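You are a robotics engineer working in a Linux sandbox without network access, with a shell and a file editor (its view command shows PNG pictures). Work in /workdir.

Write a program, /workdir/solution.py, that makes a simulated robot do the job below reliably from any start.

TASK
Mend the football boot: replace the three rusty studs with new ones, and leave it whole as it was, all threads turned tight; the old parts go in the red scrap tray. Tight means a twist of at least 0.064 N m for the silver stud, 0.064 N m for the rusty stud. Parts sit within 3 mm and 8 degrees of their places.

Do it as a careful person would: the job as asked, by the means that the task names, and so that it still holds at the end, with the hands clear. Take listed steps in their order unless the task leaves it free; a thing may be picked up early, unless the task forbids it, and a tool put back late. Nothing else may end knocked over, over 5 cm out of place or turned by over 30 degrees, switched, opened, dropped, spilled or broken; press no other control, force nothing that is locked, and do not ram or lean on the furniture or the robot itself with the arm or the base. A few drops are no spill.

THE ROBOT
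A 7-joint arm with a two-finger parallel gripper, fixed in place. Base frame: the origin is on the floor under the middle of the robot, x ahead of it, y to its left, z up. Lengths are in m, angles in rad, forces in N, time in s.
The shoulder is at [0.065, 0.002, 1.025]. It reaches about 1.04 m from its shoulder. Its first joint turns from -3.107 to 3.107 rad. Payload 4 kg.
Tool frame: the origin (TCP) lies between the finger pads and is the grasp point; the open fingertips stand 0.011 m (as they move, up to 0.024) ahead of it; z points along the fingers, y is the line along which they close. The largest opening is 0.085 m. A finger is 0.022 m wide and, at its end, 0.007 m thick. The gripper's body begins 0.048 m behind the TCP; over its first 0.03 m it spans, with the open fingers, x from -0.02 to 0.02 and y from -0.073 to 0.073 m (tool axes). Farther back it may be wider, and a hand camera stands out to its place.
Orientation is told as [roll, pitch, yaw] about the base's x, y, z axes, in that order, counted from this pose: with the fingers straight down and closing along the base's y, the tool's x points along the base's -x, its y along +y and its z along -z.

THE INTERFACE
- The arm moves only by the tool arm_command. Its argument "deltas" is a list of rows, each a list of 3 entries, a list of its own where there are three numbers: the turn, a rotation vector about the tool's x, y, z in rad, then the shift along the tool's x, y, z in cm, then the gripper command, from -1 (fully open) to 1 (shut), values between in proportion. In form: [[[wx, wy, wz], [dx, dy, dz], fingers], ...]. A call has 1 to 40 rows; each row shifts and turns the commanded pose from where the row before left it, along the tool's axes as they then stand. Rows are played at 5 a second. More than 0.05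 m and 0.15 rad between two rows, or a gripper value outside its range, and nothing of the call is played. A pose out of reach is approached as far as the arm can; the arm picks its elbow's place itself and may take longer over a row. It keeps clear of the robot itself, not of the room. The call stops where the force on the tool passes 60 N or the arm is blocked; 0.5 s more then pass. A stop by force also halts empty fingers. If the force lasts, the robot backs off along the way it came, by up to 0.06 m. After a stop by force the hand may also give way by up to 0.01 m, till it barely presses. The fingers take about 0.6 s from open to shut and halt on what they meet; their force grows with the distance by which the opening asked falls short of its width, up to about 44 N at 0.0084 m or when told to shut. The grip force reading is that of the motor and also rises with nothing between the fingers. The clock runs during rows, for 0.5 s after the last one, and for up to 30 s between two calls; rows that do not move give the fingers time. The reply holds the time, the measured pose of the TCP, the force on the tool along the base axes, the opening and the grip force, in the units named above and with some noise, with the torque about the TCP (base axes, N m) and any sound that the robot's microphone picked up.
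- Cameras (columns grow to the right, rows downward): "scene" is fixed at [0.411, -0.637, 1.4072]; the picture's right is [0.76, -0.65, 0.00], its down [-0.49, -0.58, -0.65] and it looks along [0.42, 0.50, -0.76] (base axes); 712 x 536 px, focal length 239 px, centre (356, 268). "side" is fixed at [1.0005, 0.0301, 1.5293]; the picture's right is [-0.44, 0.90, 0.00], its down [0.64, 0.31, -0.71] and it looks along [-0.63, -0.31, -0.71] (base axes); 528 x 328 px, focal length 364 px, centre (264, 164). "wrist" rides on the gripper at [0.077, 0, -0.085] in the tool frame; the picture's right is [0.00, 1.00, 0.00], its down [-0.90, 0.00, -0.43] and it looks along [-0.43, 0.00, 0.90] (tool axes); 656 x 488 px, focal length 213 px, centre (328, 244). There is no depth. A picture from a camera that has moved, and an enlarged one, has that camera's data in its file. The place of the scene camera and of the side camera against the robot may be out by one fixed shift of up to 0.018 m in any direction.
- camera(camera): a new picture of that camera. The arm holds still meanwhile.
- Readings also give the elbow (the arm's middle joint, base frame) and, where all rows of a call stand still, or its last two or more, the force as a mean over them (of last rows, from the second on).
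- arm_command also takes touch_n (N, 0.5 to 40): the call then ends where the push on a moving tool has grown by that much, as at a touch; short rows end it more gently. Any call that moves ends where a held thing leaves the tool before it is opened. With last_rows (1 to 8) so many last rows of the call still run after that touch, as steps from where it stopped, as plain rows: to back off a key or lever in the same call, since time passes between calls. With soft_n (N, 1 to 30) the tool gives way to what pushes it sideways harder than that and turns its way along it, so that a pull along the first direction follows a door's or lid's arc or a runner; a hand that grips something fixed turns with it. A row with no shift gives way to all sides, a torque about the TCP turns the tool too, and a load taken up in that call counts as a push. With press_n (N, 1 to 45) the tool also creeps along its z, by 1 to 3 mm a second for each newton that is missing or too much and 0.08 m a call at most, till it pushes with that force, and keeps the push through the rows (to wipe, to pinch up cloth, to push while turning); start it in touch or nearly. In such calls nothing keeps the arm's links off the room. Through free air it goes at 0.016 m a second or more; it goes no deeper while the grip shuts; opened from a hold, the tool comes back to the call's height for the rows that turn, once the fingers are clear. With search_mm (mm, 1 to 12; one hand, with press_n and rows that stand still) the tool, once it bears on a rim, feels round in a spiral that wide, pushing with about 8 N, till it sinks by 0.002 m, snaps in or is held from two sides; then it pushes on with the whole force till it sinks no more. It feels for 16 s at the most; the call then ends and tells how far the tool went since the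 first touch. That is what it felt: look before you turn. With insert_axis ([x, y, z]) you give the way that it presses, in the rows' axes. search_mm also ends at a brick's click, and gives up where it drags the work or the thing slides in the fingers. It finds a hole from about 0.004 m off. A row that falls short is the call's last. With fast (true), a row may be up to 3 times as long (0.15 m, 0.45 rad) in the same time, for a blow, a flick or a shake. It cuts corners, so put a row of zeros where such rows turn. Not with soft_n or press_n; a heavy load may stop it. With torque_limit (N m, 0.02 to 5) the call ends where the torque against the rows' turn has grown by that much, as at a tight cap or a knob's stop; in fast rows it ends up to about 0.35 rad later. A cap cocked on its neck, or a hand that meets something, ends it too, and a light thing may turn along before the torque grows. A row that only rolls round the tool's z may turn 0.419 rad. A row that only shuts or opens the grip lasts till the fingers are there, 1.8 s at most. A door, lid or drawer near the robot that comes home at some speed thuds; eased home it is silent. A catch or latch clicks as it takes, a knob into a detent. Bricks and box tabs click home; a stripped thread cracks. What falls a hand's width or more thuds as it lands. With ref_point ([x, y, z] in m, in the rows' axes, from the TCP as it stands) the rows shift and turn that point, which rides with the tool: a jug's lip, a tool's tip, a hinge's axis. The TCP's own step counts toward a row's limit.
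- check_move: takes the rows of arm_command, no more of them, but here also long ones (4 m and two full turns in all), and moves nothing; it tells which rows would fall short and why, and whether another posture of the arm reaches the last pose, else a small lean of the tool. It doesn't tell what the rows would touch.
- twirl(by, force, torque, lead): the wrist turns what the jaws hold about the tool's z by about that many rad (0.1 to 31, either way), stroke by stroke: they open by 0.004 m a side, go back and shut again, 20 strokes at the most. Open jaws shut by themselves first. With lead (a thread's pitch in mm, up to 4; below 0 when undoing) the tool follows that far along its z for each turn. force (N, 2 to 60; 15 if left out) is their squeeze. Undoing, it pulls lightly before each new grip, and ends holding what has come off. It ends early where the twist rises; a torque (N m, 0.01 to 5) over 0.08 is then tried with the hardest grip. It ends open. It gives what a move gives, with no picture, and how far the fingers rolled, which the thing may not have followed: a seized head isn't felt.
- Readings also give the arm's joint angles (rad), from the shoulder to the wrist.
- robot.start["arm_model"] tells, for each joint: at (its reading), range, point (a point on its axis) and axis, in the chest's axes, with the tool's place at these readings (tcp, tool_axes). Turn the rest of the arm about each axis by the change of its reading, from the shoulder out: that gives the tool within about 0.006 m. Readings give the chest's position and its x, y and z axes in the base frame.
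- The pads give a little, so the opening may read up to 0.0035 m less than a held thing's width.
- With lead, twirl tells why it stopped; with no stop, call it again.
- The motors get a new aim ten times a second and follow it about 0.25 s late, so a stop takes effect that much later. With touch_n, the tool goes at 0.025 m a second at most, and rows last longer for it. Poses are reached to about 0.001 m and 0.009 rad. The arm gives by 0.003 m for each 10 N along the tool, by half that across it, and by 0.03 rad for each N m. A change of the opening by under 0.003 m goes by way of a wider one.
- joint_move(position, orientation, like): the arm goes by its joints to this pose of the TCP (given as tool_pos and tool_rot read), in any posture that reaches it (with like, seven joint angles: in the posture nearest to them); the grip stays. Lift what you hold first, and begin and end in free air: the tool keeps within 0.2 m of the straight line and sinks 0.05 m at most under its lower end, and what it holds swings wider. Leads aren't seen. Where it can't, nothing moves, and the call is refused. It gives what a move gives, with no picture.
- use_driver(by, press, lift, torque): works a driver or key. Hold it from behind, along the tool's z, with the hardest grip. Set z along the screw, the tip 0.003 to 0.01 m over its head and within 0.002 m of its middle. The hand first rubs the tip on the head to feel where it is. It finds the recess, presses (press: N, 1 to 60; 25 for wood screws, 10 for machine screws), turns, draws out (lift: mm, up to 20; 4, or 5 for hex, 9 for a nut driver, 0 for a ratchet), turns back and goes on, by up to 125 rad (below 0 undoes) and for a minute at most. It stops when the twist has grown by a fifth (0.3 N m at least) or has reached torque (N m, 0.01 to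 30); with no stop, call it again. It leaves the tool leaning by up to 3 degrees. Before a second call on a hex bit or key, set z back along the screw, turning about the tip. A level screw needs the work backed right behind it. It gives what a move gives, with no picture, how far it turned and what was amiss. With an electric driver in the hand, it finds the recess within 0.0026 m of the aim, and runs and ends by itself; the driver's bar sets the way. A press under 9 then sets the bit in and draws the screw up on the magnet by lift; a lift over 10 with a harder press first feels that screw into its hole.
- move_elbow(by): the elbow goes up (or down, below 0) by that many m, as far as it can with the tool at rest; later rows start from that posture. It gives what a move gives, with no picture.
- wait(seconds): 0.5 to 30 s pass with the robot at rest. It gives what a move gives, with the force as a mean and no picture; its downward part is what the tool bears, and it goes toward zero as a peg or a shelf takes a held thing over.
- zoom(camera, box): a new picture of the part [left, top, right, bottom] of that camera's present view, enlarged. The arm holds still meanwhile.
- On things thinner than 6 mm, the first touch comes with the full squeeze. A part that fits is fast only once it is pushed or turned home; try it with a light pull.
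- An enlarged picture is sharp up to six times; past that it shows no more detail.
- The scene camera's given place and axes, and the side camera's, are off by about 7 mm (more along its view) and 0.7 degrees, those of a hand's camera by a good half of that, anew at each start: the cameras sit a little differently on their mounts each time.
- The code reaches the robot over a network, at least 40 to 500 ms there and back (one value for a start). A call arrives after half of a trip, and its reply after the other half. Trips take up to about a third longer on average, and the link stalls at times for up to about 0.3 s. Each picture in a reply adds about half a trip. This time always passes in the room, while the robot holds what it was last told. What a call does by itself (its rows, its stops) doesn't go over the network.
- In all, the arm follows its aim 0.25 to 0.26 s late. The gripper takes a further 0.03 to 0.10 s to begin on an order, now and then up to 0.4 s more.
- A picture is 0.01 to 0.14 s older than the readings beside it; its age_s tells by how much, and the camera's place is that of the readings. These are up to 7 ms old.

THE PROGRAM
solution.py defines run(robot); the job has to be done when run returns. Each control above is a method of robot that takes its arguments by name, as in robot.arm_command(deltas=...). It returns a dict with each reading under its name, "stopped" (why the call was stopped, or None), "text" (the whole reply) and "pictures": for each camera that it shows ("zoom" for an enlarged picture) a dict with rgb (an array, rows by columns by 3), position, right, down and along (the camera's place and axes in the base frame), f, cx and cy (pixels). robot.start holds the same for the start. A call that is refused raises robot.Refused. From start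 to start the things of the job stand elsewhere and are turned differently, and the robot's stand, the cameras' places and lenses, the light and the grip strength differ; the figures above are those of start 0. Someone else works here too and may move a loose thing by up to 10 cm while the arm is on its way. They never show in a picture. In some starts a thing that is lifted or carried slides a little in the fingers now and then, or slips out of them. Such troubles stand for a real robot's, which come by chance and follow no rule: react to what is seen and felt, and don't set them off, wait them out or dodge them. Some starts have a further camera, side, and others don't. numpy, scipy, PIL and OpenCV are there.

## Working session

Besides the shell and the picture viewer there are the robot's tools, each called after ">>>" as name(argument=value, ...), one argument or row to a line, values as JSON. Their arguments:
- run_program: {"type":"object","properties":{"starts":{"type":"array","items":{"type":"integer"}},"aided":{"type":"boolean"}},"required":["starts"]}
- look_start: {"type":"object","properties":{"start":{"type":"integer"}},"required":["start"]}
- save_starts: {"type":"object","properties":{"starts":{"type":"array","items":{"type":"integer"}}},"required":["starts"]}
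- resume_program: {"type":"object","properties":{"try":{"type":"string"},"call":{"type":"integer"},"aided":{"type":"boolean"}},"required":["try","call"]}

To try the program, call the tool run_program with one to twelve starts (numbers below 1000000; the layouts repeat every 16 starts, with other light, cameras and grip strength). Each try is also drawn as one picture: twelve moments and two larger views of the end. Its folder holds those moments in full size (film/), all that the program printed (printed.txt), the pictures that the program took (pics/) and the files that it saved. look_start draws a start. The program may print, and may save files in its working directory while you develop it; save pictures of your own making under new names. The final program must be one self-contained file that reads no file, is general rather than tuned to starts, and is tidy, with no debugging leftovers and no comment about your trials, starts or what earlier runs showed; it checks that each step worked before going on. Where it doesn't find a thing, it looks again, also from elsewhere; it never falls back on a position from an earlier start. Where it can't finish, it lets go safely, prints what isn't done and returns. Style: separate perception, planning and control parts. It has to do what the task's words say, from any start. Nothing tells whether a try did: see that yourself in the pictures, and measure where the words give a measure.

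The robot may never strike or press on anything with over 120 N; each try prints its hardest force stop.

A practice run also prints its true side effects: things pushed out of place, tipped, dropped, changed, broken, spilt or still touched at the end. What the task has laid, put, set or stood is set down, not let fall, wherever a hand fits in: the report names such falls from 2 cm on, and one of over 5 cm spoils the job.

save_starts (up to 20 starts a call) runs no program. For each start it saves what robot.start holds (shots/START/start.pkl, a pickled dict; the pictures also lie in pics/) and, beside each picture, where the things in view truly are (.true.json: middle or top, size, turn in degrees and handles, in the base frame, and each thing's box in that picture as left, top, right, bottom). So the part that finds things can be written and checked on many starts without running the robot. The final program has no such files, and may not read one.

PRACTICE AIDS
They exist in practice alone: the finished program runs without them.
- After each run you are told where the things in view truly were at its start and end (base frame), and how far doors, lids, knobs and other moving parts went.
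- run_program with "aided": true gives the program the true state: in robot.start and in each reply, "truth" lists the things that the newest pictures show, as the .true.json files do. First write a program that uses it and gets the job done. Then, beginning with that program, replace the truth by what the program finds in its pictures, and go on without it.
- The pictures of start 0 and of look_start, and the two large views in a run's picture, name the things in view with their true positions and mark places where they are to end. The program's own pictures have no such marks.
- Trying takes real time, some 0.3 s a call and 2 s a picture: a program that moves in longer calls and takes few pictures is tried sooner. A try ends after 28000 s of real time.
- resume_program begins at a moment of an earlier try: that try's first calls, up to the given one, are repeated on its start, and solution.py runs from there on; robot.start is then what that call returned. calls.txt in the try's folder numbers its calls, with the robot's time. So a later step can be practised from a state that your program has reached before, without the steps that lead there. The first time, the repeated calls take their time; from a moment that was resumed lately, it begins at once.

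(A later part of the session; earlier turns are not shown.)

```bash
cd /workdir; ls; wc -l parts/*.py; cat mk.sh
```

```text
__pycache__
dev
ev.sh
lg.sh
mk.sh
mont.py
parts
parts_v1
pics
runs
shots
solution.py
st.sh
start0
tr.py
v
  133 parts/00_head.py
   95 parts/10_models.py
  118 parts/20_view.py
  140 parts/21_boot.py
   90 parts/22_tray.py
  248 parts/23_studs.py
  181 parts/30_reach.py
  198 parts/32_grasp.py
  156 parts/40_arm.py
  629 parts/50_job.py
 1988 total
#!/bin/bash
# mk.sh [dev tail files...]
cd /workdir; cat parts/*.py "$@" > solution.py; python3 -m py_compile solution.py && wc -l solution.py
```

```bash
cd /workdir; cat parts/00_head.py parts/10_models.py parts/20_view.py
```

```text
"""Replace the three rusty studs of a football boot with new ones.

The file has four parts: models of the things, perception, planning and control.
The job itself, at the end, strings them together.  Units are m, rad, N and N m.
"""
import collections
import functools
import itertools
import math
from dataclasses import dataclass

import cv2
import numpy as np
from scipy import ndimage
from scipy.optimize import least_squares
from scipy.spatial.transform import Rotation

MM = 0.001
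UP = np.array([0.0, 0.0, 1.0])
FINGERS_DOWN = np.diag([-1.0, 1.0, -1.0])


class Trouble(Exception):
    """A step did not work out."""
    weight = 1                 # how many of the step's attempts that uses up


class NotFound(Trouble):
    """A thorough search has been in vain."""
    weight = 3


def unit(v):
    return np.asarray(v, float) / np.linalg.norm(v)


def wrap(angle):
    return (angle + math.pi) % math.tau - math.pi


def level(azimuth):
    """The horizontal unit vector that points along an azimuth."""
    return np.array([math.cos(azimuth), math.sin(azimuth), 0.0])


def azimuth_of(v):
    return math.atan2(v[1], v[0])


def angle_between(a, b):
    return math.acos(np.clip(a @ b, -1.0, 1.0))


def apart(a, b):
    """The horizontal distance between two points."""
    return math.hypot(a[0] - b[0], a[1] - b[1])


def at_height(point, z):
    return np.array([point[0], point[1], z])


def turn(vector):
    """The rotation matrix of a rotation vector."""
    return Rotation.from_rotvec(vector).as_matrix()


def turn_vector(matrix):
    return Rotation.from_matrix(matrix).as_rotvec()


def swing(a, b):
    """The rotation vector that takes the unit vector a to b by the shortest way."""
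    normal = np.cross(a, b)
    size = np.linalg.norm(normal)
    if size < 1e-9:
        return np.array([angle_between(a, b), 0.0, 0.0])
    return normal / size * angle_between(a, b)


def grid(xs, ys, z=0.0):
    """An array (rows, columns, 3) of points on a horizontal plane."""
    x, y = np.meshgrid(xs, ys)
    return np.stack([x, y, np.full_like(x, z, dtype=float)], axis=-1)


def square(span):
    """Horizontal shifts of up to `span` mm, 1 mm apart."""
    return grid(*[np.arange(-span, span + 1) * MM] * 2)


@dataclass(frozen=True, eq=False)
class Pose:
    """A place p and a rotation matrix R."""
    p: np.ndarray
    R: np.ndarray

    @staticmethod
    def flat(p, heading=0.0):
        return Pose(np.asarray(p, float), turn(heading * UP))

    @staticmethod
    def along(p, axis):
        return Pose(np.asarray(p, float), turn(swing(UP, axis)))

    @property
    def axis(self):
        return self.R[:, 2]

    @property
    def heading(self):
        return azimuth_of(self.R[:, 0])

    def apply(self, points):
        return points @ self.R.T + self.p

    def local(self, points):
        return (points - self.p) @ self.R

    def shifted(self, by):
        return Pose(self.p + by, self.R)

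    def inverse(self):
        return Pose(-self.p @ self.R, self.R.T)

    def gap(self, other):
        """The distance to another pose, in which a turn counts with a lever of 15 cm."""
        return np.linalg.norm(other.p - self.p) + 0.15 * np.linalg.norm(turn_vector(self.R.T @ other.R))

    def __matmul__(self, other):
        return Pose(self.apply(other.p), self.R @ other.R)


# ======================================================================================
# Models: the shapes of the things and of the hand
# ======================================================================================

def lathe(profile, count=36):
    """Points on the solid that a profile of (height, radius) pairs in mm sweeps about z."""
    a = np.arange(count) * math.tau / count
    return MM * np.vstack([np.column_stack([r * np.cos(a), r * np.sin(a), np.full(count, z)])
                           for z, r in profile])


def cuboid(xs, ys, zs, spacing):
    """Points on the faces of a box that is given by its spans in mm."""
    ticks = [np.linspace(a, b, 2 + int(abs(b - a) / spacing)) for a, b in (xs, ys, zs)]
    points = np.array(list(itertools.product(*ticks)))
    on_face = (points == points.min(axis=0)) | (points == points.max(axis=0))
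    return MM * points[on_face.any(axis=1)]


# A stud's frame: the origin is under the middle of its head, z runs to the head's top.
STUD_RADIUS = 9.4 * MM
STUD_WAIST = 9.3 * MM          # the height of the head's straight part, which is gripped
STUD_HEIGHT = 18 * MM
SHANK_LENGTH = 6 * MM
THREAD_PITCH_MM = 0.8
THREAD_TURN = 6 * math.tau     # from the thread's first bite to the seat
HEAD = lathe([(0, 9.25), (9, 9.25), (15.7, 6.9), (18, 5.1)])
HEAD_TOP = lathe([(18, 5.1)])
HEAD_BASE = lathe([(0, 9.25)])
SHANK = lathe([(0, 2.4), (-6, 2.4)], 16)
SHANK_CORE = lathe([(-1.5, 1.3), (-3, 1.3), (-4.5, 1.3)], 6)
STUD = np.vstack([HEAD[::3], SHANK[::2]])
STUD_MIDDLE = 6 * MM * UP
RESTING_TILTS = np.radians([0, 90, 109.5, 180])    # on its shank, waist, taper or top

# The boot's frame: the origin is level with the sockets' rims, x runs to the toe.
SOCKETS = MM * np.array([(-94, -20, 0), (-94, 20, 0), (36, -30, 0), (36, 31, 0),
                         (93, -21, 0), (93, 19, 0)])
SOCKET_RING = lathe([(-2, 10.45), (-0.6, 10.45), (0, 9.75)])
SOLE_LEVEL = -2.4 * MM
STRIPE_MIDDLE = np.array([-26.5 * MM, 5 * MM, SOLE_LEVEL])
STRIPE_LENGTH = 77.7 * MM
STRIPE = np.vstack([STRIPE_MIDDLE + lathe([(0, 7)]) + [end * 31.85 * MM, 0, 0]
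                    for end in (-1, 1)])
SOLE_EDGES = MM * np.array([       # x, left edge, right edge
    (-138, 0, 0), (-130, 19, -19), (-120, 27, -27), (-100, 33, -33), (-60, 34, -30),
    (-20, 37, -27), (0, 40, -32), (40, 46, -45), (60, 46, -47), (80, 41, -45),
    (100, 33, -37), (120, 21, -25), (138, 0, 0)])

# Levels, counted from the sockets' rims.
PLATE_LEVEL = -117 * MM
BOARD_LEVEL = -127 * MM
TABLE_LEVEL = -141 * MM

# The tray's frame: the origin is under the middle of its floor, x runs along it.
TRAY_HALF = MM * np.array([65, 55])
TRAY_FLOOR = 4 * MM
TRAY_RIM = 28 * MM

# The hand, in the tool frame.
FULL_OPENING = 85 * MM
PAD_HALF_WIDTH = 11 * MM
CAMERA = Pose(np.array([0.077, 0.0, -0.085]),
              np.array([[0.0, -0.9028, -0.43], [1.0, 0.0, 0.0], [0.0, -0.43, 0.9028]]))
PALM = cuboid((-20, 20), (-43, 43), (-100, -48), 14)
HAND_BODY = np.vstack([
    PALM,
    cuboid((-55, -32), (-18, 18), (-120, -83), 12),
    cuboid((65, 98), (-22, 22), (-115, -83), 12),
    cuboid((35, 78), (-45, 45), (-165, -143), 20),
    lathe([(z, 38) for z in range(-100, -150, -15)], 16),
    lathe([(z, 48) for z in range(-160, -370, -25)], 12)])


def fingertip(opening):
    """How far the fingertips stand ahead of the TCP."""
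    return (24 - 13 * (opening / FULL_OPENING) ** 2) * MM


def finger_parts(opening):
    """The convex parts of both fingers at an opening: pads, their backing and the links."""
    h, tip = opening / 2 / MM, fingertip(opening) / MM
    parts = [cuboid((-11, 11), (h, h + 7), (tip - 38, tip), 5),
             cuboid((-11, 11), (h + 7, h + 13), (tip - 38, tip - 5.5), 8),
             cuboid((-14, 14), (h, h + 28), (tip - 58, tip - 38), 10),
             cuboid((-18, 18), (10, 64 + h / 4), (-80, tip - 62), 14)]
    return parts + [part * [1, -1, 1] for part in parts]


def hand_points(opening, held=None):
    """Points on the hand, and on the stud that it holds."""
    parts = finger_parts(opening) + [HAND_BODY]
    return np.vstack(parts if held is None else parts + [held.apply(STUD)])




# ======================================================================================
# Perception: pictures and outlines
# ======================================================================================

class View:
    """A picture from the hand's camera.  `mount` is the camera's mounting error in its
    own axes: three shifts and a rotation vector."""

    def __init__(self, picture, mount, tool=None, opening=FULL_OPENING):
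        self.picture = picture
        self.tool = tool
        self.opening = opening
        self.rgb = np.asarray(picture["rgb"], np.float32)
        self.f = picture["f"]
        self.centre = np.array([picture["cx"], picture["cy"]]) - 0.5
        self.set_mount(mount)

    def set_mount(self, mount):
        axes = np.array([self.picture[k] for k in ("right", "down", "along")], float)
        self.position = np.asarray(self.picture["position"], float) + mount[:3] @ axes
        self.axes = turn(mount[3:]) @ axes

    def depth(self, points):
        return (points - self.position) @ self.axes[2]

    def project(self, points):
        c = (points - self.position) @ self.axes.T
        return self.centre + self.f * c[..., :2] / np.maximum(c[..., 2:], 1e-3)

    def ray(self, pixels):
        xy = (np.asarray(pixels, float) - self.centre) / self.f
        return np.concatenate([xy, np.ones_like(xy[..., :1])], axis=-1) @ self.axes

    def on_level(self, pixels, z):
        """Where the rays through these pixels meet the horizontal plane at z."""
        ray = self.ray(pixels)
        return self.position + ray * ((z - self.position[2]) / ray[..., 2:])

    def scale(self, point):
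        """Pixels per metre at a point."""
        return self.f / max(self.depth(point), 1e-3)

    def free(self):
        """An image that is 1 where neither the hand nor the picture's border is in the way."""
        free = np.zeros(self.rgb.shape[:2], np.float32)
        free[3:-3, 3:-3] = 1
        for part in finger_parts(self.opening) + [PALM]:
            corners = np.clip(self.project(self.tool.apply(part)), -2e4, 2e4)
            cv2.fillConvexPoly(free, corners[hull_indices(corners)].astype(np.int32), 0)
        margin = 1 + 2 * round(0.8 * MM * self.scale(self.tool.p))
        return cv2.erode(free, np.ones((margin, margin), np.uint8))

    def shows(self, pixels):
        return sample(self.free, pixels) > 0.5


def sample(image, pixels):
    """Interpolated values of an image at an array of (column, row) places."""
    flat = np.asarray(pixels, np.float32).reshape(-1, 2)
    rows = -(-len(flat) // 1024)
    grid = np.resize(flat, (rows, 1024, 2))
    values = cv2.remap(image, grid, None, cv2.INTER_LINEAR, borderMode=cv2.BORDER_REPLICATE)
    return values.reshape(rows * 1024, -1)[:len(flat)].reshape(pixels.shape[:-1] + image.shape[2:])


def blur(image, sigma):
    return cv2.GaussianBlur(image, (0, 0), sigma)


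def hull_indices(pixels):
    return cv2.convexHull(pixels.astype(np.float32), returnPoints=False).ravel()


def outline(view, points, spacing):
    """The outline of a convex solid in a view: points on the solid about `spacing`
    apart, and the outward normals there in the picture."""
    pixels = view.project(points)
    ring = hull_indices(pixels)
    ring = np.append(ring, ring[0])
    steps = np.diff(pixels[ring], axis=0)
    lengths = np.linalg.norm(steps, axis=1) + 1e-9
    run = np.concatenate([[0.0], np.cumsum(lengths)])
    count = max(8, int(run[-1] / (spacing * view.scale(points.mean(axis=0)))))
    at = (np.arange(count) + 0.5) * run[-1] / count
    k = np.searchsorted(run, at) - 1
    share = ((at - run[k]) / lengths[k])[:, None]
    on_solid = points[ring[k]] * (1 - share) + points[ring[k + 1]] * share
    return on_solid, steps[k][:, ::-1] * [1, -1] / lengths[k, None]


def covered(view, points, pixels, margin=0.0):
    """Which pixels lie within the outline of a convex solid, widened by `margin` pixels."""
    corners = view.project(points)
    corners = corners[hull_indices(corners)]
    steps = np.roll(corners, -1, axis=0) - corners
    normals = steps[:, ::-1] * [1, -1] / (np.linalg.norm(steps, axis=1, keepdims=True) + 1e-9)
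    return (pixels @ normals.T - (corners * normals).sum(axis=1)).max(axis=-1) < margin


def find_edges(image, pixels, normals, reach, signed=False):
    """Search along each normal, `reach` pixels either way, for the strongest edge.
    With `signed`, only edges that get brighter outward count.
    Returns the edges' places and strengths."""
    offsets = np.arange(-reach - 1.0, reach + 1.01, 0.5)
    profile = sample(image, pixels[:, None] + offsets[:, None] * normals[:, None])
    slope = profile[:, 2:] - profile[:, :-2]
    if not signed:
        slope = np.linalg.norm(slope, axis=2)
    offsets = offsets[1:-1]
    best = 1 + np.argmax((slope * (1 - 0.3 * (offsets / reach) ** 2))[:, 1:-1], axis=1)
    before, peak, after = (slope[np.arange(len(best)), best + i] for i in (-1, 0, 1))
    shift = np.clip(0.5 * (before - after) / np.minimum(before - 2 * peak + after, -1e-6), -1, 1)
    return pixels + (offsets[best] + 0.5 * shift)[:, None] * normals, peak
```

```bash
cd /workdir; cat parts/21_boot.py parts/22_tray.py parts/23_studs.py
```

```text
# ======================================================================================
# Perception: the boot
# ======================================================================================

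def blueness(rgb):
    return (rgb[..., 2] - rgb[..., 0]) / (rgb[..., 2] + rgb[..., 0] + 20)


def on_sole(points):
    """Which points, given in the boot's frame, lie within the sole's outline."""
    x, left, right = SOLE_EDGES.T
    return ((points[..., 1] < np.interp(points[..., 0], x, left))
            & (points[..., 1] > np.interp(points[..., 0], x, right)))


def sole_likeness(view, boot):
    """How well a pose explains the picture: white on the sole, but not around it."""
    points = grid(np.arange(-0.15, 0.151, 0.005), np.arange(-0.06, 0.061, 0.004), SOLE_LEVEL)
    points = points[view.shows(view.project(boot.apply(points)))]
    pixels = view.project(boot.apply(points))
    white = on_sole(points)
    for solid in [STRIPE] + [HEAD + socket for socket in SOCKETS]:
        white &= ~covered(view, boot.apply(solid), pixels)
    if white.sum() < 300:
        return 0.0
    return np.corrcoef(white, sample(view.rgb, pixels).min(axis=1) + 1e-3 * pixels[:, 0])[0, 1]


def spot_boot(view):
    """A rough pose of the boot, from the blue stripe on its white sole; or None."""
    labels, count = ndimage.label(blueness(blur(view.rgb, 0.6)) > 0.2)
    found = [(0.6, None)]
    for label in np.flatnonzero(np.bincount(labels.ravel())[1:] > 60) + 1:
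        pixels = np.argwhere(labels == label)[:, ::-1]
        if view.ray(pixels)[:, 2].max() > -0.2:
            continue
        points = view.on_level(pixels, view.position[2] - 1.0)
        middle = points.mean(axis=0)
        _, spread, axes = np.linalg.svd(points - middle, full_matrices=False)
        if 3.5 < spread[0] / (spread[1] + 1e-9) < 8:
            drop = 0.278 * STRIPE_LENGTH / (spread[0] / math.sqrt(len(points)))
            middle = view.position + (middle - view.position) * drop
            for forward in (axes[0], -axes[0]):
                boot = Pose.flat(middle, azimuth_of(forward))
                boot = boot.shifted(-boot.R @ STRIPE_MIDDLE)
                found.append((sole_likeness(view, boot), boot))
    return max(found, key=lambda entry: entry[0])[1]


def boot_edges(view, boot, reach, hidden=()):
    """Edges of the stripe and of the sockets' rings against the white sole.
    Returns the points of the model, the pixels found for them and the normals there,
    and the number of points that were in view."""
    brightness = blur(view.rgb[..., :2].mean(axis=2), 0.8)
    beside = boot.apply(STRIPE_MIDDLE + (STRIPE - STRIPE_MIDDLE) * [1.1, 2.0, 0])
    white = np.percentile(sample(brightness, view.project(beside)), 70)
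    solids = [STRIPE] + [SOCKET_RING + socket for socket in SOCKETS]
    points, normals = map(np.vstack, zip(*(outline(view, boot.apply(s), 1.5 * MM) for s in solids)))
    pixels = view.project(points)
    seen = view.shows(pixels)
    for solid in hidden:
        seen &= ~covered(view, solid, pixels, 1.0)
    scale = view.scale(boot.p)
    edges, strength = find_edges(brightness, pixels, normals, max(reach * scale, 2.0), signed=True)
    good = seen & (strength > 0.03 * white)
    good &= sample(brightness, edges + normals * max(2.0, 1.5 * MM * scale)) > 0.6 * white
    return (boot.local(points[good]), edges[good], normals[good]), seen.sum()


def edge_gaps(view, pose, edges):
    """By how many pixels the edges of a model at a pose miss those that were found."""
    points, pixels, normals = edges
    return ((view.project(pose.apply(points)) - pixels) * normals).sum(axis=1)


def fit_boot(view, boot, studded, held=None, keep_level=True):
    """Refines the boot's pose in one view.  Returns it with its edges and with the share
    of the visible edges that it explains."""
    free = np.array([1, 1, not keep_level, 1]) * MM
    for reach in (6 * MM, 4 * MM, 2 * MM, 1.2 * MM):
        hidden = [boot.apply(HEAD + SOCKETS[k]) for k in studded]
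        if held is not None:
            hidden.append((view.tool @ held).apply(1.2 * STUD))
        edges, seen = boot_edges(view, boot, reach, hidden)
        if len(edges[0]) < 25:
            return boot, edges, 0.0

        def moved(x, start=boot):
            return Pose.flat(start.p + (x * free)[:3], start.heading + 10 * (x * free)[3])

        boot = moved(least_squares(lambda x: np.append(edge_gaps(view, moved(x), edges), 0.2 * x),
                                   np.zeros(4), loss="soft_l1", f_scale=0.5).x)
    close = np.abs(edge_gaps(view, boot, edges)) < max(0.4 * MM * view.scale(boot.p), 0.6)
    return boot, edges, close.sum() / seen


def calibrate(views, rough):
    """The boot's pose and the camera's mounting error, from views from several sides."""
    used, found = [], []
    for view in views:
        boot = spot_boot(view)
        if boot is not None:
            boot, edges, share = fit_boot(view, boot, range(len(SOCKETS)), keep_level=False)
            if share > 0.5:
                used.append(view)
                found.append(edges)
    if len(used) < len(views) - 1:
        return None

    def gaps(x):
        for view in used:
            view.set_mount(x[4:] * MM)
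        boot = Pose.flat(rough.p + x[:3] * MM, rough.heading + x[3] * MM)
        return np.concatenate([edge_gaps(v, boot, e) for v, e in zip(used, found)] + [x[4:] / 10])

    fit = least_squares(gaps, np.zeros(10), loss="soft_l1", f_scale=0.5)
    misses = np.split(np.abs(fit.fun), np.cumsum([len(edges[0]) for edges in found]))[:-1]
    if max(np.median(miss) for miss in misses) > 0.7:
        return None
    return Pose.flat(rough.p + fit.x[:3] * MM, rough.heading + fit.x[3] * MM), fit.x[4:] * MM


def rustiness(rgb):
    return (rgb[..., 0] - rgb[..., 1]) / (rgb[..., 0] + rgb[..., 1] + 10)


def socket_contents(view, boot):
    """For each socket: "rusty", "silver" or "empty"; None where the view doesn't show it."""
    contents = []
    for socket in SOCKETS:
        top, rim = (view.project(boot.apply(socket + lathe([ring]))) for ring in ((18, 3), (0, 7)))
        if view.shows(top).mean() < 0.8 or view.shows(rim).mean() < 0.8:
            contents.append(None)
        elif (blueness(sample(view.rgb, rim)) > 0.2).mean() > 0.6:
            contents.append("empty")
        else:
            contents.append("rusty" if np.median(rustiness(sample(view.rgb, top))) > 0.2 else "silver")
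    return contents


# ======================================================================================
# Perception: the tray and the ground
# ======================================================================================

def redness(rgb):
    others = rgb[..., 1:].max(axis=-1)
    return (rgb[..., 0] - others) / (rgb[..., 0] + others + 10)


def red_patches(view, board_z):
    """Red areas that may be the tray or part of it, the largest first.  Each comes as the
    pose that the tray would have, and whether it has the tray's full size."""
    red = (redness(blur(view.rgb, 0.8)) > 0.3).astype(np.uint8)
    patches = []
    for contour in cv2.findContours(red, cv2.RETR_EXTERNAL, cv2.CHAIN_APPROX_NONE)[0]:
        if len(contour) < 40 or view.ray(contour[:, 0])[:, 2].max() > -0.25:
            continue
        rim = (view.on_level(contour[:, 0], board_z + TRAY_RIM)[:, :2] / MM).astype(np.float32)
        area = cv2.contourArea(rim) * MM ** 2 / (4 * TRAY_HALF.prod())
        middle, size, degrees = cv2.minAreaRect(rim)
        heading = math.radians(degrees + 90 * (size[1] > size[0]))
        whole = np.abs(np.sort(size)[::-1] * MM - 2 * TRAY_HALF).max() < 9 * MM
        if 0.3 < area < 2.0:
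            patches.append((area, Pose.flat(at_height(np.multiply(middle, MM), board_z), heading), whole))
    return [patch[1:] for patch in sorted(patches, key=lambda patch: -patch[0])]


def in_tray(tray, point, margin=0.0):
    return bool((np.abs(tray.local(point)[:2]) < TRAY_HALF - margin).all())


def tray_is_there(view, tray):
    """Whether the picture is red all round inside the place where the tray's rim should be."""
    inside = cuboid((-56, 56), (-46, 46), (20, 20), 6)
    pixels = view.project(tray.apply(inside[(np.abs(inside[:, :2]) > [0.05, 0.04]).any(axis=1)]))
    rgb = sample(view.rgb, pixels)[view.shows(pixels)]
    yellowness = np.maximum(rgb[:, 1] - rgb[:, 2], 0) / (rgb[:, 0] + rgb[:, 1] + 10)
    return len(rgb) > 20 and (redness(rgb) - 1.5 * yellowness > 0.1).mean() > 0.85


def ground_marks(view, points):
    """For a grid of points 1 mm apart: the colour there without its brightness, whether
    there is a sharp edge, and whether the point is in view."""
    pixels = view.project(points)
    image = np.log(sample(blur(view.rgb, 0.4 * MM * view.scale(points.mean(axis=(0, 1)))), pixels) + 10)
    sharp = np.abs(blur(image, 0.7) - blur(image, 2.0)).max(axis=2) > 0.045
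    return -np.diff(blur(image, 1.0), axis=2), sharp, view.shows(pixels)


class Steps:
    """Where the ground around a stud has an edge or another colour than just beside it,
    and so may be a step higher, up to `top`."""
    SPAN = 60

    def __init__(self, view, stud, top):
        self.middle = at_height(stud.apply(STUD_MIDDLE), top)
        around = square(self.SPAN)
        points = at_height(self.middle, stud.apply(STUD)[:, 2].min()) + around
        tint, sharp, seen = ground_marks(view, points)
        seen &= ~covered(view, stud.apply(STUD), view.project(points), 3 * MM * view.scale(stud.p))
        beside = seen & (np.linalg.norm(around, axis=2) < 16 * MM)
        usual = np.median(tint[beside], axis=0) if beside.any() else tint
        other = np.linalg.norm(tint - usual, axis=2) > 0.14
        labels, _ = ndimage.label(seen & (other | sharp), np.ones((3, 3)))
        step = (labels > 0) & (np.bincount(labels.ravel())[labels] > 30)
        step[0, 0] = True
        self.distances = MM * (ndimage.distance_transform_edt(~step)
                               - ndimage.distance_transform_edt(step)).astype(np.float32)

    def clearance(self, points):
        """How far the low ones of some points keep from the steps; negative on a step."""
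        low = points[points[:, 2] < self.middle[2] + 1 * MM] - self.middle
        return sample(self.distances, low[:, :2] / MM + self.SPAN).min() if len(low) else math.inf


def open_places(views, boot):
    """Places on the board that the boot stands on with nothing else within 3.5 cm."""
    around = grid(np.arange(-400, 401) * MM, np.arange(-250, 251) * MM, BOARD_LEVEL)
    points = boot.apply(around)
    marks = [ground_marks(view, points) for view in views]
    from_plate = (np.abs(around[..., :2]) - [0.14, 0.06]).max(axis=2)
    beside = (from_plate > 0.01) & (from_plate < 0.04)
    wood = np.median(np.vstack([tint[seen & beside] for tint, _, seen in marks]), axis=0)
    plain = np.zeros(points.shape[:2], bool)
    for tint, sharp, seen in marks:
        alike = seen & ~sharp & (np.linalg.norm(tint - wood, axis=2) < 0.14)
        plain |= ndimage.distance_transform_edt(np.pad(alike, 1))[1:-1, 1:-1] > 35
    return points[::20, ::20][plain[::20, ::20]]


# ======================================================================================
# Perception: loose studs
# ======================================================================================

RUST = np.array([100.0, 40.0, 15.0])


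def ring_values(image, radius, count=16):
    """For each pixel, the image's values on a ring around it."""
    return np.stack([ndimage.shift(image, np.round(radius * level(a)[:2]), order=0, mode="nearest")
                     for a in np.arange(count) * math.tau / count])


def stud_spots(view, places, kind):
    """Spots that might be studs among a grid of places, 1 mm apart: (strength, place) pairs.
    A silver stud shows as a glint with darker surroundings, a rusty one as a dark brown blot."""
    pixels = view.project(places)
    rgb = sample(blur(view.rgb, 0.6), pixels)
    if kind == "silver":
        image, shapes = np.log(rgb.min(axis=2) + 20), ((2.0, 7.5), (2.0, 12))
    else:
        unlike = np.log((rgb + 20) / (RUST + 20))
        image = -0.4 * np.abs(unlike.mean(axis=2)) - np.linalg.norm(np.diff(unlike, axis=2), axis=2)
        image, shapes = image.astype(np.float32), ((3.0, 17),)
    strength = np.max([blur(image, core) - np.sort(ring_values(blur(image, 1.0), radius), axis=0)[-3]
                       for core, radius in shapes], axis=0)
    strength *= ndimage.minimum_filter(view.shows(pixels), 9)
    peaks = (strength == ndimage.maximum_filter(strength, 21)) & (strength > 0.13)
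    return list(zip(strength[peaks], places[peaks]))


def stud_cues(view, near):
    """For each pixel: the direction of a sharp edge there as a doubled angle (two values,
    small for a faint edge), and how much darker it is than its surroundings."""
    per_mm = view.scale(near) * MM
    image = np.log(view.rgb + 20)
    sharp = blur(image, 0.9) - blur(image, max(0.6 * per_mm, 2.0))
    gx, gy = (cv2.Sobel(sharp, cv2.CV_32F, *order, scale=1 / 8) for order in ((1, 0), (0, 1)))
    xx, yy, xy = ((a * b).sum(axis=2) for a, b in ((gx, gx), (gy, gy), (gx, gy)))
    energy = xx + yy + 0.01 ** 2
    grey = image.mean(axis=2)
    dark = np.clip((blur(grey, 5 * per_mm) - grey) / 0.3, -1, 1)
    cues = np.dstack([(xx - yy) / energy, 2 * xy / energy, dark])
    return blur(cues * view.free[..., None], 0.35 * per_mm)


def clear_of_head(view, stud, points):
    """Which points of a stud's shank its head doesn't hide."""
    facing = stud.local(view.position)[2] < 0
    return facing | ~covered(view, stud.apply(HEAD), view.project(points), 1.0)


def stud_contours(view, stud):
    """The visible edges of a stud: points on it, and the normals there in the picture."""
    points, normals = outline(view, stud.apply(SHANK), 1.5 * MM)
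    shown = clear_of_head(view, stud, points)
    contours = [outline(view, stud.apply(HEAD), 1.2 * MM), (points[shown], normals[shown])]
    rise = unit(stud.local(view.position))[2]
    if rise > 0.3:
        contours.append(outline(view, stud.apply(HEAD_TOP), 0.6 * MM))
    elif rise < -0.1:
        contours.append(outline(view, stud.apply(HEAD_BASE), 1.5 * MM))
    points, normals = map(np.vstack, zip(*contours))
    shown = view.shows(view.project(points))
    return points[shown], normals[shown]


def stud_scores(view, cues, stud, shifts):
    """How well a stud explains a picture (up to 1), for each of many small shifts of it."""
    points, normals = stud_contours(view, stud)
    if len(points) < 20:
        return np.zeros(len(shifts))
    x, y = normals.T
    shank = stud.apply(SHANK_CORE)
    shank = shank[clear_of_head(view, stud, shank)]
    wanted = np.vstack([np.column_stack([x * x - y * y, 2 * x * y, 0 * x]), np.tile(UP, (len(shank), 1))])
    moves = view.project(stud.p + shifts) - view.project(stud.p)
    pixels = view.project(np.vstack([points, shank])) + moves[:, None]
    return np.einsum("spc,pc->s", sample(cues, pixels), wanted) / len(wanted)


def tilted_stud(middle, tilt, azimuth):
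    axis = math.cos(tilt) * UP + math.sin(tilt) * level(azimuth)
    return Pose.along(middle - STUD_MIDDLE[2] * axis, axis)


def resting_studs(place):
    """The ways a stud can rest with its middle over a place on a level surface."""
    studs = [tilted_stud(place, tilt, azimuth) for tilt in RESTING_TILTS
             for azimuth in (np.arange(24) * math.tau / 24 if math.sin(tilt) > 0.5 else [0.0])]
    return [stud.shifted((place[2] - stud.apply(STUD)[:, 2].min()) * UP) for stud in studs]


def nudged(stud, change):
    """A stud, shifted along its own axes by three values in mm and tilted about its middle
    by two more in hundredths of a radian."""
    R = stud.R @ turn([0.01 * change[3], 0.01 * change[4], 0.0])
    return Pose(stud.apply(STUD_MIDDLE + change[:3] * MM) - R @ STUD_MIDDLE, R)


def refine_stud(views, stud, stiffness):
    """Fits a stud to the edges in some views.  Each value by which it can be nudged is held
    back by its `stiffness`."""
    change = np.zeros(5)
    images = [blur(view.rgb, 0.9) / (blur(view.rgb, 8.0) + 20) for view in views]
    for reach in (1.6 * MM, 1.0 * MM, 0.6 * MM):
        pose, found = nudged(stud, change), []
        for view, image in zip(views, images):
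            points, normals = stud_contours(view, pose)
            if len(points):
                scale = view.scale(pose.p)
                pixels, strength = find_edges(image, view.project(points), normals, max(reach * scale, 2))
                weight = strength / (strength + 0.06) / (0.25 * MM * scale)
                found.append((view, (pose.local(points), pixels, normals), weight))
        change = least_squares(
            lambda x: np.concatenate([w * edge_gaps(v, nudged(stud, x), e) for v, e, w in found]
                                     + [x * stiffness]), change, loss="soft_l1", f_scale=0.5).x
    return nudged(stud, change)


def best_fit(views, guesses, shifts, stiffness):
    """The stud that best explains some views, of the guesses moved by each of the shifts;
    returns it, refined, with its score."""
    cues = [stud_cues(view, guesses[0].p) for view in views]

    def best_shift(stud, shifts):
        scores = np.mean([stud_scores(v, c, stud, shifts) for v, c in zip(views, cues)], axis=0)
        return stud.shifted(shifts[scores.argmax()]), scores.max()

    ranked = sorted((best_shift(guess, shifts.reshape(-1, 3)) for guess in guesses),
                    key=lambda fit: -fit[1])
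    lying = [stud for stud, _ in ranked if abs(stud.axis[2]) < 0.7][:4]
    on_end = [stud for stud, _ in ranked if abs(stud.axis[2]) >= 0.7][:2]
    return max((best_shift(refine_stud(views, stud, np.array(stiffness)), np.zeros((1, 3)))
                for stud in lying + on_end), key=lambda fit: fit[1])


def is_stud(views, stud):
    """Whether a fit is a real stud.  It has to explain the views well, or else far better than
    it would a little to one side, which lettering and the edges of other things don't."""
    shifts = square(12)[::2, ::2].reshape(-1, 3)
    aside = np.linalg.norm(shifts, axis=1)
    scores = np.array([stud_scores(view, stud_cues(view, stud.p), stud, shifts) for view in views])
    chance = np.percentile(scores[:, aside > 4 * MM], 95, axis=1).mean()
    return scores[:, aside.argmin()].mean() > min(0.52, 0.3 + chance)


def fit_loose(views, place, levels):
    """The stud that rests near a place, on a surface at one of these heights; or None."""
    guesses = [stud for z in levels for stud in resting_studs(at_height(place, z))]
    stud, _ = best_fit(views, guesses, square(13), (0.1, 0.1, 0.1, 0.4, 0.4))
    if not is_stud(views, stud):
        return None
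    for tilt in RESTING_TILTS:
        if abs(angle_between(stud.axis, UP) - tilt) < 0.1:
            stud = tilted_stud(stud.apply(STUD_MIDDLE), tilt, azimuth_of(stud.axis))
    return stud


def fit_again(view, stud):
    """A stud where it was seen before, or moved a little on its surface, and its score."""
    found, score = best_fit([view], [stud], square(4), (0.1, 0.1, 0.1, 5, 5))
    middle = stud.apply(STUD_MIDDLE)
    return stud.shifted(view.on_level(view.project(found.apply(STUD_MIDDLE)), middle[2]) - middle), score


def lengthwise(held):
    """Whether a stud, given in the tool frame, has its two ends on the pads."""
    return abs(held.axis[1]) > 0.7


def in_jaws(held):
    """A stud's pose in the tool frame, squared up as the pads force it to be."""
    if lengthwise(held):
        R = turn(swing(UP, unit(held.axis * [0, 1, 0])))
    else:
        axis, y = unit(held.axis * [1, 0, 1]), np.array([0.0, 1.0, 0.0])
        R = np.column_stack([np.cross(y, axis), y, axis])
    return Pose(held.apply(STUD_MIDDLE) * [1, 0, 1] - R @ STUD_MIDDLE, R)


def fit_held(view, held):
    """The pose in the tool frame of the stud between the fingers, and its score.  The stud
    is taken to sit about as before, unless another pose fits clearly better."""
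    fits = []
    for pitches, span in (((-5, 0, 5), 2), (range(-60, 61, 10), 8)):
        guesses = [view.tool @ nudged(held, np.array([0, 0, 0, 0, pitch])) for pitch in pitches]
        shifts = square(span)[..., [0, 2, 1]] @ view.tool.R.T
        fits.append(best_fit([view], guesses, shifts, (0.1, 0.3, 0.2, 2, 0.15)))
    stud, score = fits[int(fits[1][1] > fits[0][1] + 0.04)]
    return in_jaws(view.tool.inverse() @ stud), score


def stands_in(stud, socket):
    return stud.axis[2] > 0.9 and apart(stud.p, socket) < 3 * MM


def looks_like_socket(stud, boot):
    """Whether a fit is an empty socket, which resembles a stud on its head."""
    return stud.axis[2] < -0.9 and any(apart(stud.p, rim) < 4 * MM for rim in boot.apply(SOCKETS))


def stud_in_socket(view, socket):
    """Whether a close view shows a stud in a socket, seated or still standing proud."""
    shifts = np.arange(-1, 7.1, 0.5)[:, None] * MM * UP
    stud, score = best_fit([view], [Pose.flat(socket)], shifts, (1, 1, 0.05, 1, 1))
    return score > 0.45 and stands_in(stud, socket)


def strays_on_sole(view, boot, studded):
    """Places on the white sole, and sockets, where something is that doesn't belong there."""
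    around = grid(np.arange(-138, 139) * MM, np.arange(-50, 51) * MM, SOLE_LEVEL)
    pixels = view.project(boot.apply(around))
    plain = on_sole(around) & view.shows(pixels)
    for solid in ([STRIPE] + [SOCKET_RING + socket for socket in SOCKETS]
                  + [HEAD + SOCKETS[k] for k in studded]):
        plain &= ~covered(view, boot.apply(solid), pixels, 1.5 * MM * view.scale(boot.p))
    shade = sample(view.rgb, pixels).min(axis=2)
    marked = blur((plain & (shade < 0.68 * np.median(shade[plain]))).astype(np.float32), 5.0)
    peaks = (marked == ndimage.maximum_filter(marked, 21)) & (marked > 0.3)
    covered_sockets = [SOCKETS[k] for k, content in enumerate(socket_contents(view, boot))
                       if content in ("silver", "rusty") and k not in studded]
    return [boot.apply(place) for place in [*around[peaks], *covered_sockets]]


def behind_sole(view, boot, place):
    """Whether the boot's sole hides a place on the bench."""
    return on_sole(0.9 * boot.local(view.on_level(view.project(place), boot.p[2] + 8 * MM)))


def scrap_in_tray(view, tray):
    """The middles of the rusty studs that a view from above shows in the tray."""
    spots = [place for _, place in stud_spots(view, tray.apply(square(85) + 14 * MM * UP), "rusty")
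             if in_tray(tray, place, 8 * MM)]
    middles = []
    for stud in (fit_loose([view], place, [tray.p[2] + TRAY_FLOOR]) for place in spots):
        if (stud is not None and stud_kind([view], stud) == "rusty"
                and all(apart(stud.apply(STUD_MIDDLE), other) > 10 * MM for other in middles)):
            middles.append(stud.apply(STUD_MIDDLE))
    return middles


def stud_kind(views, stud):
    core = stud.apply(lathe([(3, 4), (9, 4), (14, 3)], 8))
    colours = np.vstack([sample(view.rgb, view.project(core)) for view in views])
    return "rusty" if np.median(rustiness(colours)) > 0.2 else "silver"
```

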